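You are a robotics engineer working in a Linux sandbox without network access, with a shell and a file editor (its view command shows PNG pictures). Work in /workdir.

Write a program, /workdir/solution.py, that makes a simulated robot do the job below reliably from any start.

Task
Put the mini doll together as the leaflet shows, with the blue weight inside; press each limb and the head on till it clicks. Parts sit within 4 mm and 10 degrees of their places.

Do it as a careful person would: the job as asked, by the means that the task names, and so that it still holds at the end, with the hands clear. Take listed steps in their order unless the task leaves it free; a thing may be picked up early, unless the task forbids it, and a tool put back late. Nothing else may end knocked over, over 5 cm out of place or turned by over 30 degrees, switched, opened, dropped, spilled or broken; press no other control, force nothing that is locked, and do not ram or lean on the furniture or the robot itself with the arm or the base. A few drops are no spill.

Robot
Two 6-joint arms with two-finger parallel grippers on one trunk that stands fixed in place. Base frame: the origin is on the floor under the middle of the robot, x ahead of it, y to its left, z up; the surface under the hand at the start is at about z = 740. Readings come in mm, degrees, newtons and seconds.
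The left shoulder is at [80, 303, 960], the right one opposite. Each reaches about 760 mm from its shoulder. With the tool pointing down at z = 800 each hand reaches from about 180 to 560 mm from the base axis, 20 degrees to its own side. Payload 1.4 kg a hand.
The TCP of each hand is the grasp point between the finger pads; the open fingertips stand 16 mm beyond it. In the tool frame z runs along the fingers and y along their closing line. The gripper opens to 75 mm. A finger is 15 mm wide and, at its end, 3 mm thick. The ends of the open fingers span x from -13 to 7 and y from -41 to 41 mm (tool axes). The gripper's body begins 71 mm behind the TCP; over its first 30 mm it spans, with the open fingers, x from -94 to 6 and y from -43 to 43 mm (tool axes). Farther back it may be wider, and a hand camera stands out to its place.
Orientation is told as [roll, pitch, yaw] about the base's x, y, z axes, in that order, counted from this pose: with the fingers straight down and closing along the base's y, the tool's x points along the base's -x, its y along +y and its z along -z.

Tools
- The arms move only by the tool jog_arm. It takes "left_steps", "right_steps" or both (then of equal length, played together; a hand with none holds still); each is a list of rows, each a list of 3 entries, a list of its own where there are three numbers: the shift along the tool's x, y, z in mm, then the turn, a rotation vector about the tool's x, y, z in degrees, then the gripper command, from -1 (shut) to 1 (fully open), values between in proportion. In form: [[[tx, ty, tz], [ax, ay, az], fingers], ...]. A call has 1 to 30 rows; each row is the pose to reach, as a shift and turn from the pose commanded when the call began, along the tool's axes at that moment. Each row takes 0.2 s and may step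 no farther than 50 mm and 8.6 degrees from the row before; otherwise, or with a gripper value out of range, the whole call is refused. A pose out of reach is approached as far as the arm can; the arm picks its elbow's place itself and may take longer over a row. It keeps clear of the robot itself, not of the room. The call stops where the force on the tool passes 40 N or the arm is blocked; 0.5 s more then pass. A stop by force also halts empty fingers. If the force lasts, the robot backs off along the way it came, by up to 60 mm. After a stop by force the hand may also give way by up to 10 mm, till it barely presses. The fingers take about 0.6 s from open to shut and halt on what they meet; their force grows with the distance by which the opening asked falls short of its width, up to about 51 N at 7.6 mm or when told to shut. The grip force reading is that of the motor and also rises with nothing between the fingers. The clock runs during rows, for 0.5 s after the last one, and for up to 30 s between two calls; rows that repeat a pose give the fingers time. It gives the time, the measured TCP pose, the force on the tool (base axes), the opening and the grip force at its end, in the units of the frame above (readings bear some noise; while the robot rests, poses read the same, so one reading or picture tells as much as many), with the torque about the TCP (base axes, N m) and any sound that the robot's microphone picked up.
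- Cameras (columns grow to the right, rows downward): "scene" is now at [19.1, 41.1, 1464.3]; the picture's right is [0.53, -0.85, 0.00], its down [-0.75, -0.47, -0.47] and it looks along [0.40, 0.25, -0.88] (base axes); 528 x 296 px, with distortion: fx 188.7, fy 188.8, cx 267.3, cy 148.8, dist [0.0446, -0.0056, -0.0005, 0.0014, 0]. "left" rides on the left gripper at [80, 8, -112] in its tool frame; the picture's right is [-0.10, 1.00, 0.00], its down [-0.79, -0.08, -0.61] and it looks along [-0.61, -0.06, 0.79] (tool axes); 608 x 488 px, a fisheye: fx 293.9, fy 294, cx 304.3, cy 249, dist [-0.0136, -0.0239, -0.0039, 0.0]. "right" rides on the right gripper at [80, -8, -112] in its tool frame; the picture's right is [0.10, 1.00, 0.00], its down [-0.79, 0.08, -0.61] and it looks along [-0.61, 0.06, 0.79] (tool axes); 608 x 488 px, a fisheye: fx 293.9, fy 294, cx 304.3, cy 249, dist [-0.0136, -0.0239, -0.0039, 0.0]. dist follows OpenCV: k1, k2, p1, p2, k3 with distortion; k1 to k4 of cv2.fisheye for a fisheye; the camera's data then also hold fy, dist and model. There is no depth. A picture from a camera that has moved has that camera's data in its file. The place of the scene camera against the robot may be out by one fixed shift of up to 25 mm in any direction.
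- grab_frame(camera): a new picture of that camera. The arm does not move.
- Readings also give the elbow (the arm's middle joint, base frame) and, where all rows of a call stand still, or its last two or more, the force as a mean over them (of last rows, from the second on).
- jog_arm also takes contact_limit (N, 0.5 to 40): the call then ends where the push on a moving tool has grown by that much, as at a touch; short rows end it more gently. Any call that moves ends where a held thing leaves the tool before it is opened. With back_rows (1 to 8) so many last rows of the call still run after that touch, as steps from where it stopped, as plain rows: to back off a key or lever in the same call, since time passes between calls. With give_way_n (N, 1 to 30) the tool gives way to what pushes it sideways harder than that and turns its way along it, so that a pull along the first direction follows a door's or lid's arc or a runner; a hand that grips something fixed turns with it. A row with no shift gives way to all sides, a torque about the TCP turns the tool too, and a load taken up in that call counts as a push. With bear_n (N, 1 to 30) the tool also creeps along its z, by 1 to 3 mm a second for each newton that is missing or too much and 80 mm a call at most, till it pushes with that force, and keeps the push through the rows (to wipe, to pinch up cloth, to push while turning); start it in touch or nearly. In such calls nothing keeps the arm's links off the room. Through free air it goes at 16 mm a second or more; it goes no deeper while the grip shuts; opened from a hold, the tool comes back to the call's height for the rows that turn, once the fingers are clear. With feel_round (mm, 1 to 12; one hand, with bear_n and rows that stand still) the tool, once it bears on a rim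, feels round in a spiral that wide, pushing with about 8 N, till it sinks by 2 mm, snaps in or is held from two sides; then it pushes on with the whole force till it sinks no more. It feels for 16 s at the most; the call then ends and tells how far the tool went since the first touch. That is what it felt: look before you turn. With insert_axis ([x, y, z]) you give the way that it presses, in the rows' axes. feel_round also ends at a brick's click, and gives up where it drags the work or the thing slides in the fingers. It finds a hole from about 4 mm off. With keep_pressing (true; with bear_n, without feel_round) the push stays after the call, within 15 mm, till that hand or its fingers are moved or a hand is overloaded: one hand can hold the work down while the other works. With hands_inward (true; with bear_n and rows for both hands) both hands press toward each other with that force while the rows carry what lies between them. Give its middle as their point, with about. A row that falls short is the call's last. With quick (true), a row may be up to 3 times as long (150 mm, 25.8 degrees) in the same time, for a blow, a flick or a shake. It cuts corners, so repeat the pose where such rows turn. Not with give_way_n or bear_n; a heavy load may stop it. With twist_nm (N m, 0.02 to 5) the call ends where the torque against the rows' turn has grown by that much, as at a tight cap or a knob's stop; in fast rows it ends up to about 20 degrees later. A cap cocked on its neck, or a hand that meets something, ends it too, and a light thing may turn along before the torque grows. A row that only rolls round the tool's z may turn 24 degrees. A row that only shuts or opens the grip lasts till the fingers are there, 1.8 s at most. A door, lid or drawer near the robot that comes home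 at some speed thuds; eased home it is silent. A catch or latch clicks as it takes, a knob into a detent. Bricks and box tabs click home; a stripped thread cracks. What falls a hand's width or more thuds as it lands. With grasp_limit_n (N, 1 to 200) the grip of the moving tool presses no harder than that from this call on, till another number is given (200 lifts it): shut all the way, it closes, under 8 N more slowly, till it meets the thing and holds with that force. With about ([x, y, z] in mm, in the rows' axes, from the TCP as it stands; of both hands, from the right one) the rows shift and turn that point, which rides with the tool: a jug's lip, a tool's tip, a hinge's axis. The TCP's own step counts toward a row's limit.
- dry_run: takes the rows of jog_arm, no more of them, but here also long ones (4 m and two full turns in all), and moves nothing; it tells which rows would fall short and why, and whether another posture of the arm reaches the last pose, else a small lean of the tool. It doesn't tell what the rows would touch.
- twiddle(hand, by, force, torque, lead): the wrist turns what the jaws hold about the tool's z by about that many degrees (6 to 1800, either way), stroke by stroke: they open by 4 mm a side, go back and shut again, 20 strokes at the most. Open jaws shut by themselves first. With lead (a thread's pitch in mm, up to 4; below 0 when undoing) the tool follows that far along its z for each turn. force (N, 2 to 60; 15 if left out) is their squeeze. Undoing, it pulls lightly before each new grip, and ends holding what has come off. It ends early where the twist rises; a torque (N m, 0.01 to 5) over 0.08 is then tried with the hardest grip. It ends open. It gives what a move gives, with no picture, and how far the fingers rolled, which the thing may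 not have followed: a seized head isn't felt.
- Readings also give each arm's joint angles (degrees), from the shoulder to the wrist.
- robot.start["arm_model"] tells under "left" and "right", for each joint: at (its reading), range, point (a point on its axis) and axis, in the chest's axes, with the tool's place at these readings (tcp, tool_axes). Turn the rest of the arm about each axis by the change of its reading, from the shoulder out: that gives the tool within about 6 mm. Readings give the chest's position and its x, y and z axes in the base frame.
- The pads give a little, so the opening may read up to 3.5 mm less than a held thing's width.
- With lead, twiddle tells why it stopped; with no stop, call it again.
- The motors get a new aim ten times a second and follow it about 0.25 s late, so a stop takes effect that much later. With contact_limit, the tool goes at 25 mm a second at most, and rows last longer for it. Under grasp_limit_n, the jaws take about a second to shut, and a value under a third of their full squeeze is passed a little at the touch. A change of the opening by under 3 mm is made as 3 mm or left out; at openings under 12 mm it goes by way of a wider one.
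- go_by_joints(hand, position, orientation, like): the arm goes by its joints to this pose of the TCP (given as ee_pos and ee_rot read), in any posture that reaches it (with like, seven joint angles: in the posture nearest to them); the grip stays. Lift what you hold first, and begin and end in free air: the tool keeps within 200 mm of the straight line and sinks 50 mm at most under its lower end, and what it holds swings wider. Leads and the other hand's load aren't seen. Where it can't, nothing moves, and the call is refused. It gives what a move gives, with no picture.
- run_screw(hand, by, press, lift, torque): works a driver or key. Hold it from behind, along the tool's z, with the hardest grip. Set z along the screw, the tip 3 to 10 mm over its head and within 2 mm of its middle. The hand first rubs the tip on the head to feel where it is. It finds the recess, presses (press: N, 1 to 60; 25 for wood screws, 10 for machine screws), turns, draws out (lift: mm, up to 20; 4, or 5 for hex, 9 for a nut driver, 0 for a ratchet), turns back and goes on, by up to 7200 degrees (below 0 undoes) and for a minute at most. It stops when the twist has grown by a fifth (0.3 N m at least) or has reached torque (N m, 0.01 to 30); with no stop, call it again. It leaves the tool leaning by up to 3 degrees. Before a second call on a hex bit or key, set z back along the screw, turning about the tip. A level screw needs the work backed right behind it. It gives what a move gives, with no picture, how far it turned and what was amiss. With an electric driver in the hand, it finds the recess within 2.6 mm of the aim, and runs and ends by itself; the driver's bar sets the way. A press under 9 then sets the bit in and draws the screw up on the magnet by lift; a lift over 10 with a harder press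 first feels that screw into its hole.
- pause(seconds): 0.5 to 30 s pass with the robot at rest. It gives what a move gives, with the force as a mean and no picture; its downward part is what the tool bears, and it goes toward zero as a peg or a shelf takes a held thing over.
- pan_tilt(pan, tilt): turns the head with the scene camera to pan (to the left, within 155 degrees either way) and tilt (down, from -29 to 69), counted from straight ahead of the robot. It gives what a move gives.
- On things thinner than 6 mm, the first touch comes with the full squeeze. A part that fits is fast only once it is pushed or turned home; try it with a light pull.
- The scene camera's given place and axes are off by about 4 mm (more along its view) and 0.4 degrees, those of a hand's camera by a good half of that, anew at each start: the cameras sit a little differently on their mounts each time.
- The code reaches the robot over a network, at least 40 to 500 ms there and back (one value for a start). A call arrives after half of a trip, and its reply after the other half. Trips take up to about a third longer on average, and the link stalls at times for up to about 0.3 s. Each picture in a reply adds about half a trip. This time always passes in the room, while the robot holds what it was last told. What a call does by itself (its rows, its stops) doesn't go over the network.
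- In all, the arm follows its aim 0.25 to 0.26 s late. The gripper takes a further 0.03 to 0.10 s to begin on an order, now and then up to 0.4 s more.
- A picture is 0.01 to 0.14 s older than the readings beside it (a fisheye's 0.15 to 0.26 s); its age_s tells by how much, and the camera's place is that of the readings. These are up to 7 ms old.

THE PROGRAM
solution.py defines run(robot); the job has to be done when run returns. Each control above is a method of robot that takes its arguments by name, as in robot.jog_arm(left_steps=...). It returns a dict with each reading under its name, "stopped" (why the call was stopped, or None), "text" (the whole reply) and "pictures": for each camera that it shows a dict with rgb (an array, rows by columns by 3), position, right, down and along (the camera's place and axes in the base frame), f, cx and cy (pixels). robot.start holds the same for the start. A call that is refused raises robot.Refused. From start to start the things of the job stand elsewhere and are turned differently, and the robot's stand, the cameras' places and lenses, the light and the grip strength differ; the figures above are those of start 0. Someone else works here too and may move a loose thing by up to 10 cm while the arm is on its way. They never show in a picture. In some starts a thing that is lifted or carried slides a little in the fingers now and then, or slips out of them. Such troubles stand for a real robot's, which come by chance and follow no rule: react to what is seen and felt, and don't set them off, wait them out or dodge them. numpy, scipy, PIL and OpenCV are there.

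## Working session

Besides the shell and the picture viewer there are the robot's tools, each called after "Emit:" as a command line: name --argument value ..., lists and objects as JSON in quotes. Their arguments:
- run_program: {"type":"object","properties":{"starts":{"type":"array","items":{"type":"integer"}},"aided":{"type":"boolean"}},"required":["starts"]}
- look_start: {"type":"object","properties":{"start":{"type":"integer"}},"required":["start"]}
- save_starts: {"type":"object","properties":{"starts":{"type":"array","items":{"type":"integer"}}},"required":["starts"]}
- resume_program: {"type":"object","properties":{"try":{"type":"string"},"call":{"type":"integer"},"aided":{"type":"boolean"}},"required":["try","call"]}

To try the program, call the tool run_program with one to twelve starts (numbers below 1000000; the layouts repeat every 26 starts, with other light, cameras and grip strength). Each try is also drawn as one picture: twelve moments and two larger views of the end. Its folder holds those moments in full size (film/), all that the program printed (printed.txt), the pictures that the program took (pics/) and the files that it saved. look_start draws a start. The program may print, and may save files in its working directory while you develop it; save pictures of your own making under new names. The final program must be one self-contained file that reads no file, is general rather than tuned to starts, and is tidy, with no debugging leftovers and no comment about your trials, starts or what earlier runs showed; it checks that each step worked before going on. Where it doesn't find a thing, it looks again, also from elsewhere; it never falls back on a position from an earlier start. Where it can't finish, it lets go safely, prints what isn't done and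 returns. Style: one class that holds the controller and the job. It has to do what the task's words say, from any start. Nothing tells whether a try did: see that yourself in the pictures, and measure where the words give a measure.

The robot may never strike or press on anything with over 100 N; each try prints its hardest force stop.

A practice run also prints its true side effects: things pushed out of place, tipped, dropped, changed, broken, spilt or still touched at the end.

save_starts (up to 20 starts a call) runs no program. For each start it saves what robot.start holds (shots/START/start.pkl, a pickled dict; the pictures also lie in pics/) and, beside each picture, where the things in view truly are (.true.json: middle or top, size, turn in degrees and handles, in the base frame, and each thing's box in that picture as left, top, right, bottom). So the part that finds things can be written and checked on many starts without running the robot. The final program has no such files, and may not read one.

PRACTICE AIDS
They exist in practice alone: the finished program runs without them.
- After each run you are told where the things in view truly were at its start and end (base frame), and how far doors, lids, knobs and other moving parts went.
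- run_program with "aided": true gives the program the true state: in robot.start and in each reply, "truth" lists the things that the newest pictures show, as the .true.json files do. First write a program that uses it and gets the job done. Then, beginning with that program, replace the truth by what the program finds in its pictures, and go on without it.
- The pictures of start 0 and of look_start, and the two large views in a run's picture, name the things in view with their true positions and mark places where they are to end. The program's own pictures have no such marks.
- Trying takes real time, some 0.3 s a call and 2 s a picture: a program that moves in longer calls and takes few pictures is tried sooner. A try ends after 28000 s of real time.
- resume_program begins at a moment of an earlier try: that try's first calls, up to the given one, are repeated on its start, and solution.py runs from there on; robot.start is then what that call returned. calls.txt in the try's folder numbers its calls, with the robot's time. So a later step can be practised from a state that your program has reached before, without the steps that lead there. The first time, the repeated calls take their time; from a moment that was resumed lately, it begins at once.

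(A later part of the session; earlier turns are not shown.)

```bash
cd /workdir; wc src/*.py; cat src/m_plan.py src/n_skills.py
```

```text
   219   1308   8332 src/a_geometry.py
   210   1523  11113 src/b_models.py
   303   2249  16694 src/c_vision.py
   188   1526  10899 src/d_plan.py
    37    400   2782 src/e12.py
    74    651   4838 src/e9.py
   521   3438  29423 src/k_core.py
   222   1564  13225 src/l_room.py
   290   1993  17545 src/m_plan.py
   279   1544  14418 src/n_skills.py
    94    367   3971 src/o_run.py
   123    812   7407 src/x_dev.py
    16     68    634 src/x_e.py
    16    111    972 src/x_s.py
     3      3 116643 src/z_blob.py
  2595  17557 258896 total

    # --------------------------------------------------------------- planning

    def loose(self):
        return [part for part in self.known() if part.parent not in self.parts and part is not self.torso]

    def carried(self):
        return next((part for part in self.parts if part.parent in self.hands), None)

    def move_cost(self, part):
        """Moving a part costs the more, the more often that was tried for the job at hand."""
        return MOVE_COST.get(part.kind, 1.0) + 0.3 * len(self.family(part)[2:]) + 1.2 * part.moves

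    def bother(self, blocked):
        """What it costs to clear these parts away."""
        return blocked @ [self.move_cost(self.root(part)) for part in self.parts]

    def gone_by(self, job):
        """The parts that no longer lie about when the job is done."""
        earlier = {other.kind for other in self.jobs if other.rank < job.rank}
        return [part for part in self.loose() if part.kind in earlier or part.kind == job.kind != "leg"]

    def swept(self, job, sites, absent):
        """For poses of the doll: which parts lie where this job's part has to pass."""
        return self.gaps(moved_balls(sites, job.sweep), absent)[1] < 6

    def rate_sites(self, sites):
        """For poses of the doll: what the remaining jobs cost there, and the tool poses that they need."""
        doll = self.family(self.torso)
        total, in_way = np.zeros(len(sites)), np.zeros((len(sites), len(self.parts)), bool)
        legs, lanes, rows, due = [], [], np.arange(len(sites)), 5
        for job in self.jobs:
            absent, ways = doll + self.gone_by(job), []
            for hand in self.hands:
                roles = [(hand, lane_of(job, job.samples), HOLDS[job.kind][0])]
                if job.holds is not None:
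                    roles.append((self.other(hand), job.sample_holds[None], OPEN))
                way = Record(cost=0, blocked=False, tools=[])
                for worker, tools, opening in roles:
                    tools = sites[:, None, None] @ tools
                    cost, blocked = self.assess(worker, tools, opening, absent=absent, margin=8)
                    cost, blocked = cost.max(1), blocked.any(1)
                    k = (cost + self.bother(blocked)).argmin(1)
                    way.cost, way.blocked = way.cost + cost[rows, k], way.blocked | blocked[rows, k]
                    way.tools.append(tools[rows, 0, k])
                ways.append(way)
            first = np.less(*(way.cost + self.bother(way.blocked) for way in ways))[:, None]
            cost = np.where(first[:, 0], ways[0].cost, ways[1].cost)
            blocked = np.where(first, ways[0].blocked, ways[1].blocked) | self.swept(job, sites, absent)
            lanes += [np.where(first[..., None], *tools) for tools in zip(*(way.tools for way in ways))]
            total += np.minimum(cost, 2.5)
            if job.rank == max(1, self.jobs[0].rank):
                due = np.minimum(due, cost)
            if job.kind == "leg":
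                legs.append(blocked[:, 3:5].sum(1))
                blocked[:, 3:5] = False
            in_way |= blocked
        if len(legs) == 2:
            total += MOVE_COST["leg"] * (np.minimum(*legs) > 1)
        return total + due + self.bother(in_way), np.stack(lanes, 1)

    def stations(self, part, poses, keep_free=None):
        """Cost of having the part lie at these poses; infinite off the bare table, or too near other things."""
        balls = moved_balls(poses, self.whole_model(part).balls)
        others = [moved_balls(self.where(p), p.model.balls) for p in self.known() if p not in self.family(part)]
        gap = ball_gaps(balls * (1, 1, 0, 1), np.vstack(others + [(0, 0, 0, 0)]) * (1, 1, 0, 1)).min(1)
        edge = (on_map(self.room.edge, balls) - balls[..., 3]).min(1)
        cost = 0.4 * np.clip(1 - gap / 50, 0, 1) + 0.4 * np.clip(1 - edge / 60, 0, 1)
        cost[(gap < 18) | (edge < 22)] = np.inf
        if keep_free is not None:
            k = np.flatnonzero(cost < np.inf)
            cost[k[ball_gaps(balls[k] * (1, 1, -1, 1), keep_free * (1, 1, -1, 1), True).min(1) < 16]] += 3
        return cost

    def picks(self, part):
        """The ways to take the part where it lies: for each hand and grasp the cost and what is in the way."""
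        if part.parent in self.hands:
            return Record(tools=inverse(part.pose)[None], firm=np.array([part.firm]),
                          cost=np.array([[0 if hand is part.parent else np.inf] for hand in self.hands]),
                          blocked=np.zeros((2, 1, len(self.parts)), bool))
        handle = self.head if self.head.parent is part else part
        grasps = grasps_of(handle.kind, handle.model, self.where(handle))
        grasps.tools = self.within(handle, part) @ grasps.tools
        rated = [self.assess(hand, self.where(part) @ grasps.tools, HOLDS[part.kind][0], self.family(part))
                 for hand in self.hands]
        cost, grasps.blocked = (np.array(x) for x in zip(*rated))
        grasps.cost = cost + grasps.cost
        return grasps

    def uses(self, job, part, grasps):
        """The ways to bring the part to its seat by these grasps: for each hand and grasp, cost, seat and hindrances."""
        doll, site = self.family(self.torso), self.where(self.torso)
        tools = shift(job.out * (RELEASE if part is self.weight else 0)) @ job.seats @ grasps.tools[:, None]
        liking = 0.5 * ((tilt_of(tools) - job.tilts[1]) / 24) ** 2 + 0.5 * tools[..., 2, 1] ** 2
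        fit = grasps.firm[:, None] & (tilt_of(tools) > job.tilts[0])
        absent = [part] + self.gone_by(job)
        result = Record(cost=[], blocked=[], seat=[])
        for hand in self.hands:
            cost, blocked = np.full(fit.shape, np.inf), np.zeros(fit.shape + (len(self.parts),), bool)
            rated = self.assess(hand, site @ lane_of(job, tools[fit]), HOLDS[job.kind][0], doll, absent, 6)
            cost[fit] = rated[0].max(0) + liking[fit]
            blocked[fit] = rated[1].any(0) | self.swept(job, site, doll + absent)
            if job.holds is not None:
                holding, in_way = self.assess(self.other(hand), site @ job.holds, OPEN, doll, absent, 6)
                k = (holding + self.bother(in_way)).argmin()
                cost, blocked = cost + holding[k], blocked | in_way[k]
            rows, seat = np.arange(len(cost)), (cost + self.bother(blocked)).argmin(1)
            for column, values in zip(vars(result).values(), (cost[rows, seat], blocked[rows, seat], seat)):
                column.append(values)
        return Record(**{name: np.array(column) for name, column in vars(result).items()})

    def best_grasps(self, cost, count):
        """Hands and indices of the cheapest grasps, shuffled a little for variety."""
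        order = np.argsort(cost + 0.5 * self.random.random(cost.shape), None)[:count]
        return [(self.hands[h], k) for h, k in zip(*np.unravel_index(order, cost.shape)) if cost[h, k] < np.inf]

    def reachable(self, part, poses, grasps, cost, count):
        """For poses of the part: the least cost of one of these grasps there, and its number among those given back."""
        choices = self.best_grasps(cost, count)
        table = np.full((len(poses), max(len(choices), 1)), np.inf)
        for column, (hand, k) in enumerate(choices):
            there, blocked = self.assess(hand, poses @ grasps[k], HOLDS[part.kind][0], absent=self.family(part))
            table[:, column] = cost[hand.index, k] + there + (100 if part.parent else 2) * self.bother(blocked)
        return table.min(1), table.argmin(1), choices

    def move(self, part, poses, cost, worth=np.inf):
        """Moves the part to the best of these poses that one grasp allows, or first clears the way for that.

        Does nothing, and tells so, where that would cost more than it is worth.
        """
        grasps, order = self.picks(part), np.argsort(cost)[:min(900, (cost < np.inf).sum())]
        if not len(order):
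            return False
        poses, cost, rest = poses[order], cost[order], way_of(part.model, poses[order[0]])
        landings, awkward = landings_of(part.kind, self.whole_model(part).hull, grasps.tools, rest)
        if not part.parent:
            awkward[awkward >= HAPHAZARD] = np.inf
        awkward = awkward + grasps.cost + 2 * self.bother(grasps.blocked)
        carry, column, choices = self.reachable(part, poses, landings, awkward, 70)
        total = cost + carry + norm(poses[:, :3, 3] - self.where(part)[:3, 3]) / 1500
        if not (total < worth).any():
            return worth == np.inf and not part.parent and self.move_by_stage(part, rest)
        hand, k = choices[column[total.argmin()]]
        station = poses[total.argmin()] @ landings[k] @ inverse(grasps.tools[k])
        lanes = np.array([self.where(part), station]) @ grasps.tools[k]
        in_way = self.assess(hand, lanes, HOLDS[part.kind][0], absent=self.family(part))[1].any(0)
        if in_way.any() and not part.parent:
            balls = moved_balls(lanes, hand_balls(OPEN)).reshape(-1, 4)
            self.clear_away(self.parts[in_way.argmax()], np.vstack([balls, moved_balls(station, part.model.balls)]))
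        else:
            part.firm, part.moves = grasps.firm[k], part.moves + 1
            self.pick(hand, part, grasps.tools[k])
            self.put_down(hand, part, station)
        return True

    def move_by_stage(self, part, rest):
        """Moves a fallen part to where it can be taken so as to lay it in this way.

        No grasp rolls a leg over, so it is stood on its socket in between.
        """
        lying = way_of(part.model, self.where(part))
        if lying[2, :3] @ rest[2, :3] > 0.95:
            return False
        if part.kind == "leg" and max(lying[2, 0], rest[2, 0]) < 0.7:
            lying = turn(1, -90)
        grasps = grasps_of(part.kind, part.model, raised(lying, TABLE))
        awkward = landings_of(part.kind, self.whole_model(part).hull, grasps.tools, rest)[1]
        awkward = np.where(awkward < HAPHAZARD, awkward + grasps.cost, np.inf)
        poses, cost = self.places(part, lying, 2500)
        later = self.reachable(part, poses, grasps.tools, np.array([awkward] * 2), 24)[0]
        return self.move(part, poses, cost + np.minimum(later, 6 + norm(poses[:, :2, 3] - (420, 0)) / 200))

    def places(self, part, way, count, keep_free=None):
        """Poses within reach, drawn by chance, at which the part could lie in this way; and their costs."""
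        cells = MAP[(self.room.edge > 30) & (MAP[..., 0] < 680) & (np.abs(MAP[..., 1]) < 480)]
        cells = cells[self.random.integers(len(cells), size=count)] + self.random.uniform(-5, 5, (count, 3)) * (1, 1, 0)
        if part is self.torso and lies_as_usual(part.kind, way):
            for name, side in SIDE.items():
                cells = cells[joint_margin(backward(name, tool_pose(cells + 100 * UP, 50, -20 * side))) > 0]
        poses = shift(cells) @ turn(2, self.random.uniform(0, 360, len(cells))) @ way
        cost = self.stations(part, poses, keep_free)
        return poses[cost < np.inf], cost[cost < np.inf]

    def restage(self, part, keep_free=None, weight=1.0):
        """Lays the part where it can be taken as its job needs, or at least nearer to that."""
        poses, cost = self.places(part, REST[part.kind], 2500, keep_free)
        grasps = grasps_of(part.kind, part.model, raised(REST[part.kind], TABLE))
        uses = np.min([self.uses(job, part, grasps).cost for job in self.jobs if job.kind == part.kind], 0)
        later = self.reachable(part, poses, grasps.tools, uses - min(uses.min(), 9), 8)[0]
        middling = norm(poses[:, :2, 3] - (420, 0)) / 200
        if not self.move(part, poses, cost + np.minimum(weight * later, weight * 2 + middling + part.moves)):
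            raise Setback("no way to move the %s" % part.kind)

    def clear_away(self, part, keep_free):
        """Moves a part out of these balls, and out of the way of the jobs to come."""
        self.depth += 1
        part = self.root(part)
        if self.depth > 4:
            raise Setback("the %s is in the way" % part.kind)
        if part is self.torso:
            return self.place_doll(np.inf, keep_free)
        site = self.where(self.torso) if self.site is None else self.site
        lanes = moved_balls(self.rate_sites(site[None])[1][0], hand_balls(OPEN)[::2]).reshape(-1, 4)
        self.restage(part, np.vstack([keep_free, lanes, moved_balls(site, self.footprint())]), 0.5)

    def footprint(self, rank=np.inf):
        """Balls of the doll in the torso's frame, with all that is put on it before the jobs of this rank are over."""
        return np.vstack([self.whole_model(self.torso).balls] + [job.sweep for job in self.jobs if job.rank <= rank])

    def hems_in(self, sites, part):
        """For poses of the doll: whether it keeps the hands from this part when its turn has come."""
        doll = self.footprint(min(job.rank for job in self.jobs if job.kind == part.kind) - (part.kind not in LIMBS))
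        grasps, blocked = self.picks(part), norm(sites[:, :3, 3] - self.where(part)[:3, 3]) < 280
        for _, k in self.best_grasps(grasps.cost, 25):
            tools = inverse(sites[blocked]) @ self.where(part) @ grasps.tools[k]
            balls = moved_balls(tools, hand_balls(HOLDS[part.kind][0]))
            blocked[blocked] = ball_gaps(balls, doll, True).min(1) < 8
        return blocked

    def rate_doll(self, sites):
        feet = moved_balls(sites, self.footprint())
        edge = (on_map(self.room.edge, feet) - feet[..., 3]).min(1)
        hemmed = sum(self.hems_in(sites, part) for part in self.loose())
        return self.rate_sites(sites)[0] + np.clip((5 - edge) / 10, 0, 5) + 1.2 * hemmed

    def place_doll(self, worth, keep_free=None):
        """Moves the doll to where the remaining jobs cost least, if that is less than it is worth."""
        sites, cost = (x[:1500] for x in self.places(self.torso, REST["torso"], 7000, keep_free))
        cost += self.rate_doll(sites)
        self.site = sites[cost.argmin()]
        by_stages = cost.min() + self.move_cost(self.torso) + 0.1 * cost + 0.5
        moved = self.move(self.torso, sites, np.minimum(cost, by_stages), worth)
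        self.site = None
        if not moved and worth == np.inf:
            raise Setback("no way to move the doll")
        return moved

    def options(self, job, part, direct):
        """The best way to do the job with this part, as it lies or after laying it elsewhere."""
< truncated lines 256-296 >
...ne) and self.place_doll(
                self.rate_doll(site[None])[0] + max(best.cost - 4, 0) - self.move_cost(self.torso)):
            pass
        elif best.blocked.any():
            lanes = np.array([site @ best.seat] + [self.where(best.part)] * best.direct) @ best.grasp
            self.clear_away(self.parts[best.blocked.argmax()], moved_balls(lanes, hand_balls(OPEN)).reshape(-1, 4))
        elif not best.direct:
            self.restage(best.part)
        else:
            return best
        return None

    # --------------------------------------------------------------- handling

    def find_in_place(self, hand, part):
        """Looks at a part that is about to be touched, which must not have gone far."""
        before = self.where(part)
        if not self.look(hand, part):
            self.slacken(hand, 4)
            if not self.look(hand, part, any_way=True):
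                if part.pose is not None:
                    self.forget(part)
                raise Setback("the %s is not where it was" % part.kind)
        change = twist_of(inverse(before) @ self.where(part))
        if norm(change[:3]) > 40 or norm(change[3:]) > 25:
            raise Setback("the %s has moved" % part.kind)

    def gentle(self, part):
        """The squeeze with which a part is carried; it is harder for one that has to be set right."""
        return 3 if part is self.soother else min(5 + 2 * len(self.family(part)), 16) * (1 + part.awry)

    def grip(self, hand, part, grasp, squeeze):
        """Comes down on a part, looking on the way, and shuts the fingers on it."""
        hand.asked = HOLDS[part.kind][0]
        self.travel(hand, raised(self.where(part) @ grasp, HOVER))
        for heights, step in (((HOVER, 40), 12), ((40, 14), 8), ((14, 0), 4)):
            self.find_in_place(hand, part)
            goal = self.where(part) @ grasp
            if self.spare(hand, goal, hand.asked, self.family(part)) < 0:
                raise Setback("no room to take the %s" % part.kind)
            self.check(hand, self.slide(hand, *raised(goal, np.array(heights)), step=step))
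        self.look(hand, part)
        self.settle(hand, self.where(part) @ grasp)
        self.check(hand, self.set_grip(hand, 0, squeeze))
        if hand.opening < 3:
            raise Setback("the fingers missed the %s" % part.kind)
        self.put_in_fingers(hand, part)

    def inspect(self, hand, part):
        """Finds how a part sits in the fingers, in which it may have slid; tells whether it shows."""
        for mm, degrees in ((1, 3), (4, 12), (7, 30)):
            self.loosen(part, mm, degrees)
            if self.look(hand, part):
                return True
            self.check(hand, True)
        return False

    def pick(self, hand, part, grasp):
        self.park(self.other(hand))
        if part.parent is hand:
            return
        part.awry = not lies_as_usual(part.kind, self.where(part))
        self.grip(hand, part, grasp, self.gentle(part))
        self.hand_over(part, hand)
        self.inspect(hand, part)
        self.check(hand, self.slide(hand, raised(self.where(hand), 30), step=8))

    def release(self, hand, part):
        """Opens the fingers round a part, which settles as they do, and looks at it."""
        self.set_grip(hand, HOLDS[part.kind][0])
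        self.slacken(hand, 1)
        self.loosen(self.root(part), 1, 2)
        self.look(hand, part)

    def withdraw(self, hand, back=0):
        """Backs off by so much and rises clear."""
        clear, hand.way_out = self.where(hand) @ shift(0, 0, -back), None
        self.slide(hand, clear, raised(clear, HOVER - back), step=8)

    def put_down(self, hand, part, station):
        """Sets the held part down till it bears on the table."""
        def goal(height):
            return raised(station @ inverse(part.pose), height)

        self.travel(hand, goal(30))
        for height, step in ((16, 8), (7, 5)):
            self.inspect(hand, part)
            if self.spare(hand, goal(0), hand.opening, self.family(part)) < 0:
                raise Setback("no room to set the %s down" % part.kind)
            self.check(hand, self.slide(hand, goal(height), step=step))
        self.settle(hand, goal(6))
        self.check(hand, self.slide(hand, goal(-6), step=3, learn=False))
        self.play([(hand, np.array([hand.q + hand.bias] * 3))])
        self.hand_over(part, None)
        self.loosen(part, 1.5, 4)
        self.put_on_table(part)
        self.release(hand, part)
        self.withdraw(hand)
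        if lies_as_usual(part.kind, station) and not part.awry:
            self.loosen(part, 1, 2)
            self.find_in_place(hand, part)
        elif part.pose is not None:
            self.forget(part)

    # ------------------------------------------------------------- assembling

    def aimed(self, plan, gap, aside=0):
        """Tool pose at which the held part is so far out of its seat."""
        return self.where(self.torso) @ shift(plan.job.out * gap + aside) @ plan.seat @ inverse(plan.part.pose)

    def offset(self, plan):
        """How far the part is out of its seat and how far aside, in the torso's frame, and by how much it is turned."""
        pose = inverse(self.where(self.torso)) @ self.where(plan.part)
        away, turned = pose[:3, 3] - plan.seat[:3, 3], norm(twist_of(inverse(plan.seat) @ pose)[3:])
        return away @ plan.job.out, away - plan.job.out * (away @ plan.job.out), turned

    def check_grasp(self, plan, allowance):
        """The part has to sit in the fingers so that the hand can bring it home."""
        hand, part, job = plan.hand, plan.part, plan.job
        lane = np.array([self.aimed(plan, gap) for gap in (RELEASE * (part is self.weight), job.entry + RUN_UP)])
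        if min(self.spare(hand, lane, hand.opening, [part]), tilt_of(lane[0]) - job.tilts[0] + 6) + allowance < 0:
            part.firm = False
            raise Setback("the %s has slid in the fingers" % part.kind)

    def watch(self, plan, touched=0.0):
        """The cameras look at the part and the doll, which may have given way where they were touched."""
        for doubt in (touched, touched + 1.5, touched + 4):
            self.loosen(plan.part, 0.1 + doubt, 0.3 + 2.5 * doubt)
            self.loosen(self.torso, 0.1 + doubt, 0.3 + 2 * doubt)
            seen = {}
            for hand in plan.watchers:
                self.slacken(hand, 0.15 + min(touched, 0.5))
                self.look(hand, self.torso, plan.part)
                seen[hand] = {part for part in self.parts if part.fit and part.fit.good}
            self.check(plan.hand, True)
            together = doubt > touched or plan.holder or plan.part is self.soother
            if (set.union(*seen.values()) if together else seen[plan.watchers[0]]) >= {self.torso, plan.part}:
                return
        raise Setback("lost sight of the %s or of the doll" % plan.part.kind)

    def observe(self, plan):
        """The other hand lends its camera, from the side."""
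        helper, job = self.other(plan.hand), plan.job
        lane = [self.where(plan.hand), self.aimed(plan, job.entry), raised(self.aimed(plan, 0), HOVER)]
        lane = self.body(plan.hand, np.array(lane), plan.hand.opening)
        points = apply(self.where(self.torso), plan.seat[:3, 3] + np.outer(job.entry + np.array([0, -20, 50]), job.out))
        sight = points[0] - (self.aimed(plan, job.entry) @ plan.hand.mount)[:3, 3]
        tool = self.viewpoint(helper, points, 160, 70 if job.out[2] else 55, lane.reshape(-1, 4), sight)[1]
        if tool is not None:
            self.travel(helper, tool)
            plan.watchers.insert(0, helper)

    def hold(self, plan):
        """The other hand takes the torso and holds it down; for the soother, it puts a finger behind the head."""
        helper, site, job = self.other(plan.hand), self.where(self.torso), plan.job
        cost, blocked = self.assess(helper, site @ job.holds, OPEN, self.family(self.torso), [plan.part])
        apart = arm_gaps(self.body(helper, site @ job.holds, OPEN),
                         self.body(plan.hand, self.aimed(plan, 0), plan.hand.opening))
        cost += 10 * self.bother(blocked) + 2 * np.clip(1 - apart / 30, 0, 2) ** 2 + 3 * (apart < 10)
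        cost += (25 if job.kind in LIMBS else 1) * job.holds[:, 1, 1] ** 2
        if cost.min() > 10:
            raise Setback("no room to hold the doll")
        pose, plan.holder, plan.watchers = shift(job.out) @ job.holds[cost.argmin()], helper, [helper, plan.hand]
        if job.kind in LIMBS:
            self.grip(helper, self.torso, pose, FIRM)
            self.put_on_table(self.torso)
        else:
            helper.asked = OPEN
            self.travel(helper, raised(site @ pose, 50))
            self.watch(plan, 2)
            self.check(helper, self.slide(helper, *raised(self.where(self.torso) @ pose, np.array([50, 0])), step=4))
        self.watch(plan, 0.7)

    def engage(self, plan):
        """Strokes towards the seat, each aimed by how the last one missed, till the part has entered."""
        hand, entry, aim, touched = plan.hand, plan.job.entry, np.zeros(3), 0
        for attempt in range(16):
            self.check_grasp(plan, 3)
            self.check(hand, self.slide(hand, self.aimed(plan, entry + 12, aim), step=4))
            self.check(hand, self.slide(hand, self.aimed(plan, entry + 3, aim), step=1.5, learn=False))
            self.watch(plan, touched)
            gap, aside, _ = self.offset(plan)
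            touched = 0.5 * (norm(aside) < plan.job.play + min(0.15 * attempt, 0.9) and not self.clicked)
            if touched:
                self.check(hand, self.slide(hand, self.aimed(plan, entry - 6, aim), step=1.2, learn=False))
            if touched and not self.clicked:
                self.watch(plan, touched)
                gap, aside, _ = self.offset(plan)
            if self.clicked or (gap < entry - 2.5 and (plan.part is not self.soother or norm(aside) < 2.3)):
                return
            aim -= aside * max(1 / (attempt + 1.5), 0.3)
        raise Setback("the %s won't enter" % plan.part.kind)

    def pulse(self, plan, force, lean):
        """One push on the part, with the holder pushing back. Leaning keeps the hands' bodies apart."""
        site = self.where(self.torso)
        push, point = -force * site[:3, :3] @ plan.job.out, apply(site, plan.seat[:3, 3])
        leads = [(plan.hand, self.strain(plan.hand, push, point))]
        if plan.holder:
            leads.append((plan.holder, self.strain(plan.holder, -0.7 * push, point)
                          + self.strain(plan.holder, -0.4 * force * UP * (plan.job.kind in LIMBS), site[:3, 3])))
        shares, plans = np.r_[np.linspace(0, 1, 8), 1, 1, np.linspace(1, 0, 7)], []
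        for hand, lead in leads:
            tools = forward(hand.name, backward(hand.name, hand.command) + lead * shares[:, None])
            plans.append((hand, backward(hand.name, tools @ turn(1, -lean * shares))))
        return self.play(plans)

    def press(self, plan):
        """Pushes harder and harder till the part clicks, and enters it anew where it has come askew."""
        lean, (force, most) = 0, (3, 12) if plan.part is self.soother else (8, 28)
        for _ in range(12):
            gap, aside, turned = self.offset(plan)
            if not self.clicked and (gap > plan.job.entry - 2 or norm(aside) > 2 or turned > 4):
                self.check(plan.hand, self.slide(plan.hand, self.aimed(plan, gap, aside), step=1.5, learn=False))
                self.engage(plan)
            done = self.clicked or self.pulse(plan, force, lean)
            if self.clicked:
                return
            force, lean = (min(force + 3, most), lean) if done else (force, min(lean + 6, 18))
            self.watch(plan, 0.7)
        raise Setback("the %s doesn't click" % plan.part.kind)

    def seated(self, plan):
        """Whether the picture just taken, or one from elsewhere, shows the part at its place."""
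        for slope in (None, 50, 25, 65, 40):
            if slope:
                self.loosen(self.torso, 1, 2)
                self.visit(apply(self.where(plan.part), plan.part.model.middle)[None], 170, slope, self.torso, plan.part)
            if self.torso.pose is None:
                return False
            if plan.part.fit and plan.part.fit.good:
                gap, aside, turned = self.offset(plan)
                if np.hypot(gap, norm(aside)) < 4 and turned < 10:
                    return True
        return False

    def assemble(self, plan):
        """Takes the part, brings it to its seat, makes it fast and lets go."""
        hand, part, job = plan.hand, plan.part, plan.job
        plan.holder, plan.watchers, part.firm = None, [hand], True
        self.pick(hand, part, plan.grasp)
        self.travel(hand, raised(self.aimed(plan, job.entry + RUN_UP), 50 - 35 * job.out[2]))
        shows = self.inspect(hand, part)
        self.find_in_place(hand, self.torso)
        self.check_grasp(plan, 0 if shows else -np.inf)
        self.check(hand, self.slide(hand, raised(self.aimed(plan, job.entry + RUN_UP), 12 - 12 * job.out[2]), step=8))
        if part is self.soother:
            self.hold(plan)
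        else:
            self.observe(plan)
            self.watch(plan, 2)
        hand.way_out, self.clicked = self.where(self.torso)[:3, :3] @ job.out * (job.entry + 20), False
        self.engage(plan)
        if part is self.weight:
            self.slide(hand, self.aimed(plan, RELEASE), step=4, learn=False)
        elif not self.clicked:
            self.check(hand, self.set_grip(hand, 0, 10 if part is self.soother else FIRM))
            self.watch(plan, 0.5)
            if job.kind in LIMBS:
                self.hold(plan)
            self.press(plan)
        self.leave(plan)

    def undo(self, plan):
        """The part is not at its place after all, so its job is to be done again."""
        self.forget(plan.part)
        self.done.remove(plan)
        self.jobs = sorted(self.jobs + [plan.job], key=lambda job: job.rank)

    def leave(self, plan):
        """Lets go of the part and of the doll, and checks that the part stays at its place."""
        hand, part, light = plan.hand, plan.part, plan.part is self.soother
        self.assume(part, self.torso, plan.seat, 1, 3)
        self.jobs.remove(plan.job)
        self.done.append(plan)
        self.shaken = True
        if light:
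            self.withdraw(plan.holder)
            self.park(plan.holder)
        self.release(hand, part)
        seen = part.fit.good
        self.withdraw(hand, 25 * light)
        self.look(hand, self.torso, part)
        if plan.holder and not light:
            self.park(hand)
            self.release(plan.holder, self.torso)
            self.withdraw(plan.holder)
        if not (seen or self.seated(plan)):
            self.undo(plan)
            raise Setback("the %s is not at its place" % part.kind)
```

```bash
cd /workdir; sed -n 250,300p src/m_plan.py; cat src/o_run.py src/x_dev.py; cat dev/w2.py; tail -3 runs/057_start142/calls.txt | cut -c1-300; tail -3 runs/057_start150/calls.txt | cut -c1-300; ls runs/057_start142/dbg | tail -5; ls runs/057_start150/dbg | tail; ls runs/057_start150/dbg | grep P
```

```text
    def cheapest(self, rank):
        """The best plan for a job of this rank; its cost is infinite where the doll has to be moved first."""
        plans = [self.options(job, part, direct) for job in self.jobs for part in self.loose() for direct in (True, False)
                 if job.rank == rank and job.kind == part.kind and self.carried() in (None, part)
                 and lies_as_usual("torso", self.where(self.torso))]
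        return min(plans, key=lambda plan: plan.cost, default=Record(cost=np.inf, ready=False))

    def after_head(self, plan):
        """The plan for the job that follows the head, as things will stand then."""
        pose, self.head.pose, self.head.parent = self.head.pose, plan.seat, self.torso
        later = self.cheapest(plan.job.rank + 1)
        self.head.pose, self.head.parent = pose, None
        return later

    def prepare(self):
        """The next job with its part, hand, grasp and seat; or None after a move that makes one easier.

        The doll is easier to move and to get past without its head, so the way for the soother is made before.
        """
        self.depth, load, site = 0, self.carried(), self.where(self.torso)
        self.refresh_map()
        best = self.cheapest(self.jobs[0].rank)
        if best.ready and best.part is self.head and not load and self.soother in self.loose():
            later = self.after_head(best)
            if not later.ready and self.soother.moves + self.torso.moves + self.setbacks < 3:
                best = later
        if load not in (None, self.torso) and not (best.ready and self.setbacks < 3):
            self.restage(load)
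        elif best.cost == np.inf:
            self.place_doll(np.inf)
        elif not load and (best.cost > 3 or not self.done) and self.place_doll(
                self.rate_doll(site[None])[0] + max(best.cost - 4, 0) - self.move_cost(self.torso)):
            pass
        elif best.blocked.any():
            lanes = np.array([site @ best.seat] + [self.where(best.part)] * best.direct) @ best.grasp
            self.clear_away(self.parts[best.blocked.argmax()], moved_balls(lanes, hand_balls(OPEN)).reshape(-1, 4))
        elif not best.direct:
            self.restage(best.part)
        else:
            return best
        return None

    # ---------------------------------------------------------- the whole job

    def recover(self):
        """After a setback: draws a part back from its seat, lets go of whatever is not carried, and rises."""
        self.rest()
        for hand in sorted(self.hands, key=lambda h: not self.held(h)):
            hand.failures.append(self.where(hand))
            if self.held(hand) and hand.opening < 3:
                self.forget(self.held(hand))
            if hand.asked == 0 and not self.held(hand):
                self.play([(hand, np.linspace(backward(hand.name, hand.command), hand.q, 5))])
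                self.set_grip(hand, hand.wide)
            if hand.way_out is not None:
                self.slide(hand, shift(hand.way_out) @ self.where(hand), step=4)
            if self.held(hand):
                self.set_grip(hand, 0, self.gentle(self.held(hand)))
            if self.where(hand)[2, 3] < TABLE + 2 * HOVER:
                self.withdraw(hand)
            if hand.adrift:
                self.anchor(hand, np.clip(hand.q, JOINT_LOW + 2, JOINT_HIGH - 2))
            hand.way_out = None
        if self.torso.pose is not None and not self.torso.parent:
            self.loosen(self.torso, 2, 4)

    def review(self):
        """Looks whether all that shows on the doll is still at its place; what isn't is to be done again."""
        for plan in self.done[::-1]:
            hidden = plan.part is self.weight and self.head.parent is self.torso
            if not (hidden or self.seated(plan)):
                self.undo(plan)
        self.shaken = False

    def step(self):
        """Does the next thing that is to be done."""
        if not self.shots:
            self.survey()
        elif self.missing():
            if not self.search(*self.missing()):
                self.setbacks += 4
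                raise Setback("not found: " + ", ".join(part.kind for part in self.missing()))
        elif self.unsure():
            self.confirm(self.unsure()[0])
        elif self.shaken and self.where(self.torso)[2, 2] > 0.95 and not self.carried():
            self.review()
        else:
            plan = self.prepare()
            if plan:
                self.assemble(plan)
                self.setbacks, self.shaken = 0, not self.jobs
                for part in self.parts:
                    part.moves = 0
                for hand in self.hands:
                    hand.failures = []

    def let_go(self, part):
        """Lowers a held part where it is, as far as there is room, and opens the fingers."""
        hand = part.parent
        tools = raised(self.where(hand), -np.arange(0, 300, 3))
        free = np.cumprod(self.clearance(hand, self.joints_for(hand, tools)) > -1).sum()
        self.slide(hand, tools[max(free - 1, 0)], step=4, learn=False)
        self.set_grip(hand, hand.wide)
        self.forget(part)
        self.withdraw(hand)

    def finish(self):
        """Sets down what is still held and takes both hands clear."""
        for attempt in range(5):
            try:
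                if self.carried():
                    (self.restage if attempt < 3 else self.let_go)(self.carried())
                if not self.carried():
                    for hand in sorted(self.hands, key=lambda h: -self.where(h)[2, 3]):
                        self.park(hand)
                    return
            except (Setback, self.robot.Refused):
                self.recover()

    def run(self):
        for _ in range(120):
            if self.setbacks > 14 or not (self.jobs or self.shaken):
                break
            try:
                self.step()
            except (Setback, self.robot.Refused) as setback:
                print("Setback:", setback)
                self.setbacks += 1
                self.recover()
        self.finish()
        print("Not fitted: " + ", ".join(job.kind for job in self.jobs) if self.jobs else "The doll is put together.")


def run(robot):
    DollMaker(robot).run()


import pickle, time, os, sys, types
sys.modules['rec'] = types.ModuleType('rec'); sys.modules['rec'].Record = Record; Record.__module__ = 'rec'
np.set_printoptions(precision=2, suppress=True, linewidth=190)


def true_pose(t):
    c = np.array(t['centre'], float); n = t['name'].split()[-1]
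    if n in ('torso', 'head'):
        return n, shift(c[0], c[1], TABLE) @ turn(2, t['yaw'] - 90) @ shift(-2.2 * (n == 'head'), 0, 0)
    if n == 'leg':
        return n, shift(c[0], c[1], TABLE) @ turn(2, t['yaw'] + 173.3) @ shift(-40, 0, 0) @ REST[n]
    if n == 'arm':
        n, s = ('left arm', 1) if t['tilt'] == 94 else ('right arm', -1)
        return n, shift(c[0], c[1], TABLE) @ turn(2, t['yaw'] + 90 * s) @ shift(-22.5, 20 * s, 0) @ REST[n]
    return n, shift(c[0], c[1], TABLE)


class Counting:
    def __init__(s, robot):
        s.r = robot; s.start = robot.start; s.Refused = robot.Refused; s.n = 0; s.last = robot.start; s.truth = robot.start.get('truth')
    def __getattr__(s, k):
        def f(**kw):
            s.n += 1; s.last = getattr(s.r, k)(**kw)
            if s.last.get('truth'): s.truth = s.last['truth']
            if s.last.get('stopped'): print('#%d STOPPED' % s.n, s.last['stopped'])
            extra = [l for l in s.last['text'].split('\n') if not l.startswith(('left', 'right', 'clock', 'chest', 'head pan', 'stops so far', 'stopped in'))]
            extra += [l for l in s.last['text'].split('\n') if 'reach' in l]
            if extra and k != 'grab_frame': print('#%d' % s.n, k, extra)
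            return s.last
        return f


class Trial(DollMaker):
    quiet = True
    def __init__(s, robot):
        os.makedirs('dbg', exist_ok=True)
        if 'BLOB' in globals():
            s.robot = Counting(robot); s.models = build_models(); s.load(BLOB)
        else: super().__init__(Counting(robot))
    def say(s, *a): print('#%d' % s.robot.n, *a)
    def state(s, full):
        return pickle.dumps({k: v for k, v in s.__dict__.items() if k not in ('robot', 'models', 'view', 'shots', 'plan') and (full or k != 'room')}, 4)
    def dump(s, name):
        for p in s.parts: p.model = None
        views = [h.__dict__.pop('view', None) for h in s.hands]
        open('dbg/%s.pkl' % name, 'wb').write(pickle.dumps((s.robot.n, s.state(not name.isdigit()))))
        for p in s.parts: p.model = s.models[p.kind]
        for h, v in zip(s.hands, views): h.view = v
    def load(s, blob):
        s.robot.n, st = pickle.loads(blob); s.__dict__.update(pickle.loads(st)); s.shots = [None]; s.clicked = False; s.__dict__.setdefault('shaken', False)
        for j in s.jobs:
            for k in list_jobs(s.models):
                if k.kind == j.kind and norm(k.seats[0, :3, 3] - j.seats[0, :3, 3]) < 12: j.__dict__.update(k.__dict__)
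        for h in s.hands: h.__dict__.setdefault('failures', []); h.view = Record(focal=np.array([294., 294]), centre=np.array([304., 246]), lens=[0, -.0039, -.0239, -.0136, 1], green=np.zeros((488, 608)))
        for p in s.parts: p.model = s.models[p.kind]; p.__dict__.setdefault('awry', False)
    def snapshot(s, hand):
        v = super().snapshot(hand); s.dump('%04d' % s.robot.n)
        pickle.dump(dict(s.robot.last['pictures'][hand.name], rgb=cv2.imencode('.png', v.rgb)[1], hand=hand.name), open('dbg/%04d.pic' % s.robot.n, 'wb'))
        return v
    def draw(s, view):
        k = 2; im = cv2.resize((255 * (view.rgb / 255.) ** .7).astype(np.uint8), None, fx=k, fy=k, interpolation=cv2.INTER_CUBIC)
        for p in s.known():
            l = outline(view, p.model, s.expectation(view, p).pose, s.surroundings(view, p))
            if len(l.point) < 3: continue
            find_edges(view, l, 3)
            for uv, q, o in zip(project(view, l.point), l.sure, l.offset):
                cv2.circle(im, tuple(np.round(uv * k + .5).astype(int).tolist()), 1, (80, 80, 255) if q < .3 else (0, 255, 0) if abs(o) < 1 else (255, 0, 0), -1)
        cv2.imwrite('dbg/%04d_%s.jpg' % (s.robot.n, view.hand.name), im[..., ::-1])
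    def look(s, hand, *wanted, **kw):
        r = super().look(hand, *wanted, **kw); s.draw(hand.view)
        s.say('look', hand.name, r, ' '.join('%s%s:%.2f/%d/%d' % ('' if p.fit.good else '!', p.kind.replace(' ', '')[:5], p.fit.match, p.fit.shown, p.fit.oddness) for p in s.known() if p.fit and p.fit.shown > 15))
        return r
    def settle(s, hand, goal):
        n = s.robot.n; super().settle(hand, goal); m = twist_about(s.where(hand)[:3, 3], goal @ inverse(s.where(hand)))
        if norm(m[:3]) > 2: s.say('settle', hand.name, s.robot.n - n, m)
    def follow(s, hand, path, learn=True, extra=0.):
        q0, c0 = hand.q.copy(), backward(hand.name, hand.command); r = super().follow(hand, path, learn, extra)
        with open('dbg/follow.txt', 'a') as f: print(s.robot.n, hand.index, int(learn), len(path), *np.r_[q0, c0, path[-1], backward(hand.name, hand.command), hand.q].round(3), file=f)
        return r
    def from_truth(s, things):
        for t in things:
            k, P = true_pose(t)
            for p in s.parts:
                if p.kind == k and (p.pose is None or norm(p.pose[:3, 3] - P[:3, 3]) < 20):
                    if p.pose is None: s.assume(p, None, P, 2, 3); s.put_on_table(p)
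                    break
    def refresh_map(s):
        if s.shots[0] is not None: super().refresh_map()
    def pick(s, hand, part, grasp):
        s.say('PICK', hand.name, part.kind, 'at', twist_of(s.where(part)), 'tilt %.0f' % tilt_of(s.where(part) @ grasp)); super().pick(hand, part, grasp)
        s.say('picked', hand.opening, twist_of(grasp @ part.pose))
    def put_down(s, hand, part, station):
        s.say('PUT', twist_of(station)); super().put_down(hand, part, station); s.say('put', part.pose is not None and twist_of(inverse(station) @ s.where(part)))
    def watch(s, plan, touched=0.):
        a = twist_of(inverse(s.where(s.torso) @ plan.seat) @ s.where(plan.part)); super().watch(plan, touched)
        s.say('read', a[:3], 'seen', twist_of(inverse(s.where(s.torso) @ plan.seat) @ s.where(plan.part)), 'F', plan.hand.force)
    def prepare(s):
        s.dump('P%04d' % s.robot.n); return super().prepare()
    def hold(s, plan):
        s.plan = plan; s.dump('hold%04d' % s.robot.n); s.say('HOLD'); super().hold(plan)
    def pulse(s, plan, *a):
        r = super().pulse(plan, *a); s.say('pulse', plan.job.kind, a, r, 'SNAP' * s.clicked); return r
    def press(s, plan):
        s.plan = plan; s.dump('press%04d' % s.robot.n); super().press(plan)
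    def assemble(s, plan):
        s.say('JOB', plan.job.kind); super().assemble(plan); s.say('done', plan.job.kind, twist_of(inverse(plan.seat) @ plan.part.pose))
    def recover(s):
        import traceback; s.say('RECOVER', [(f.name, f.lineno) for f in traceback.extract_tb(sys.exc_info()[2])][2:]); super().recover()
    def forget(s, part):
        s.say('FORGET', part.kind); super().forget(part)
    def accept(s, view, part, fit, anew):
        super().accept(view, part, fit, anew)
        if anew: s.say('FOUND', part.kind, twist_of(s.where(part)).round(), 'merit %.2f' % fit.merit)


def run(robot):
    os.makedirs('dbg', exist_ok=True); out = sys.stdout; sys.stdout = open('dbg/log.txt', 'w', 1)
    try: Trial(robot).run()
    finally:
        sys.stdout = out; lines = open('dbg/log.txt').read().split('\n')
        print('; '.join(l[9:] for l in lines if l.startswith('Setback'))[:400], '|', lines[-2])
from fake import *
import gc
def go(run,name):
    t=state(run,name); s=Fake.__new__(Fake); s.__dict__.update(t.__dict__); s.log=[]; s.film=[]; s.calls=s.looks=0; s.setbacks=0; t0=time.time()
    try:
        for i in range(12):
            if not s.jobs: break
            plan=s.prepare()
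            if plan: s.assemble(plan)
    except Setback as e: s.log.append('SETBACK %s'%e)
    print(run,name,'%.0fs'%(time.time()-t0),len(s.jobs),' '.join(s.log),flush=True)
if __name__=='__main__':
  for a in sys.argv[1:]: go(*a.split(':')); gc.collect()
501 1017.5 s jog_arm
502 1017.9 s grab_frame
503 1022.6 s jog_arm
67 141.9 s jog_arm
68 143.3 s pause
69 143.6 s grab_frame
log.txt
press0178.pkl
press0249.pkl
press0353.pkl
press0493.pkl
0066.pic
0066.pkl
0066_left.jpg
0069.pic
0069.pkl
0069_left.jpg
P0041.pkl
P0069.pkl
follow.txt
log.txt
P0041.pkl
P0069.pkl
```

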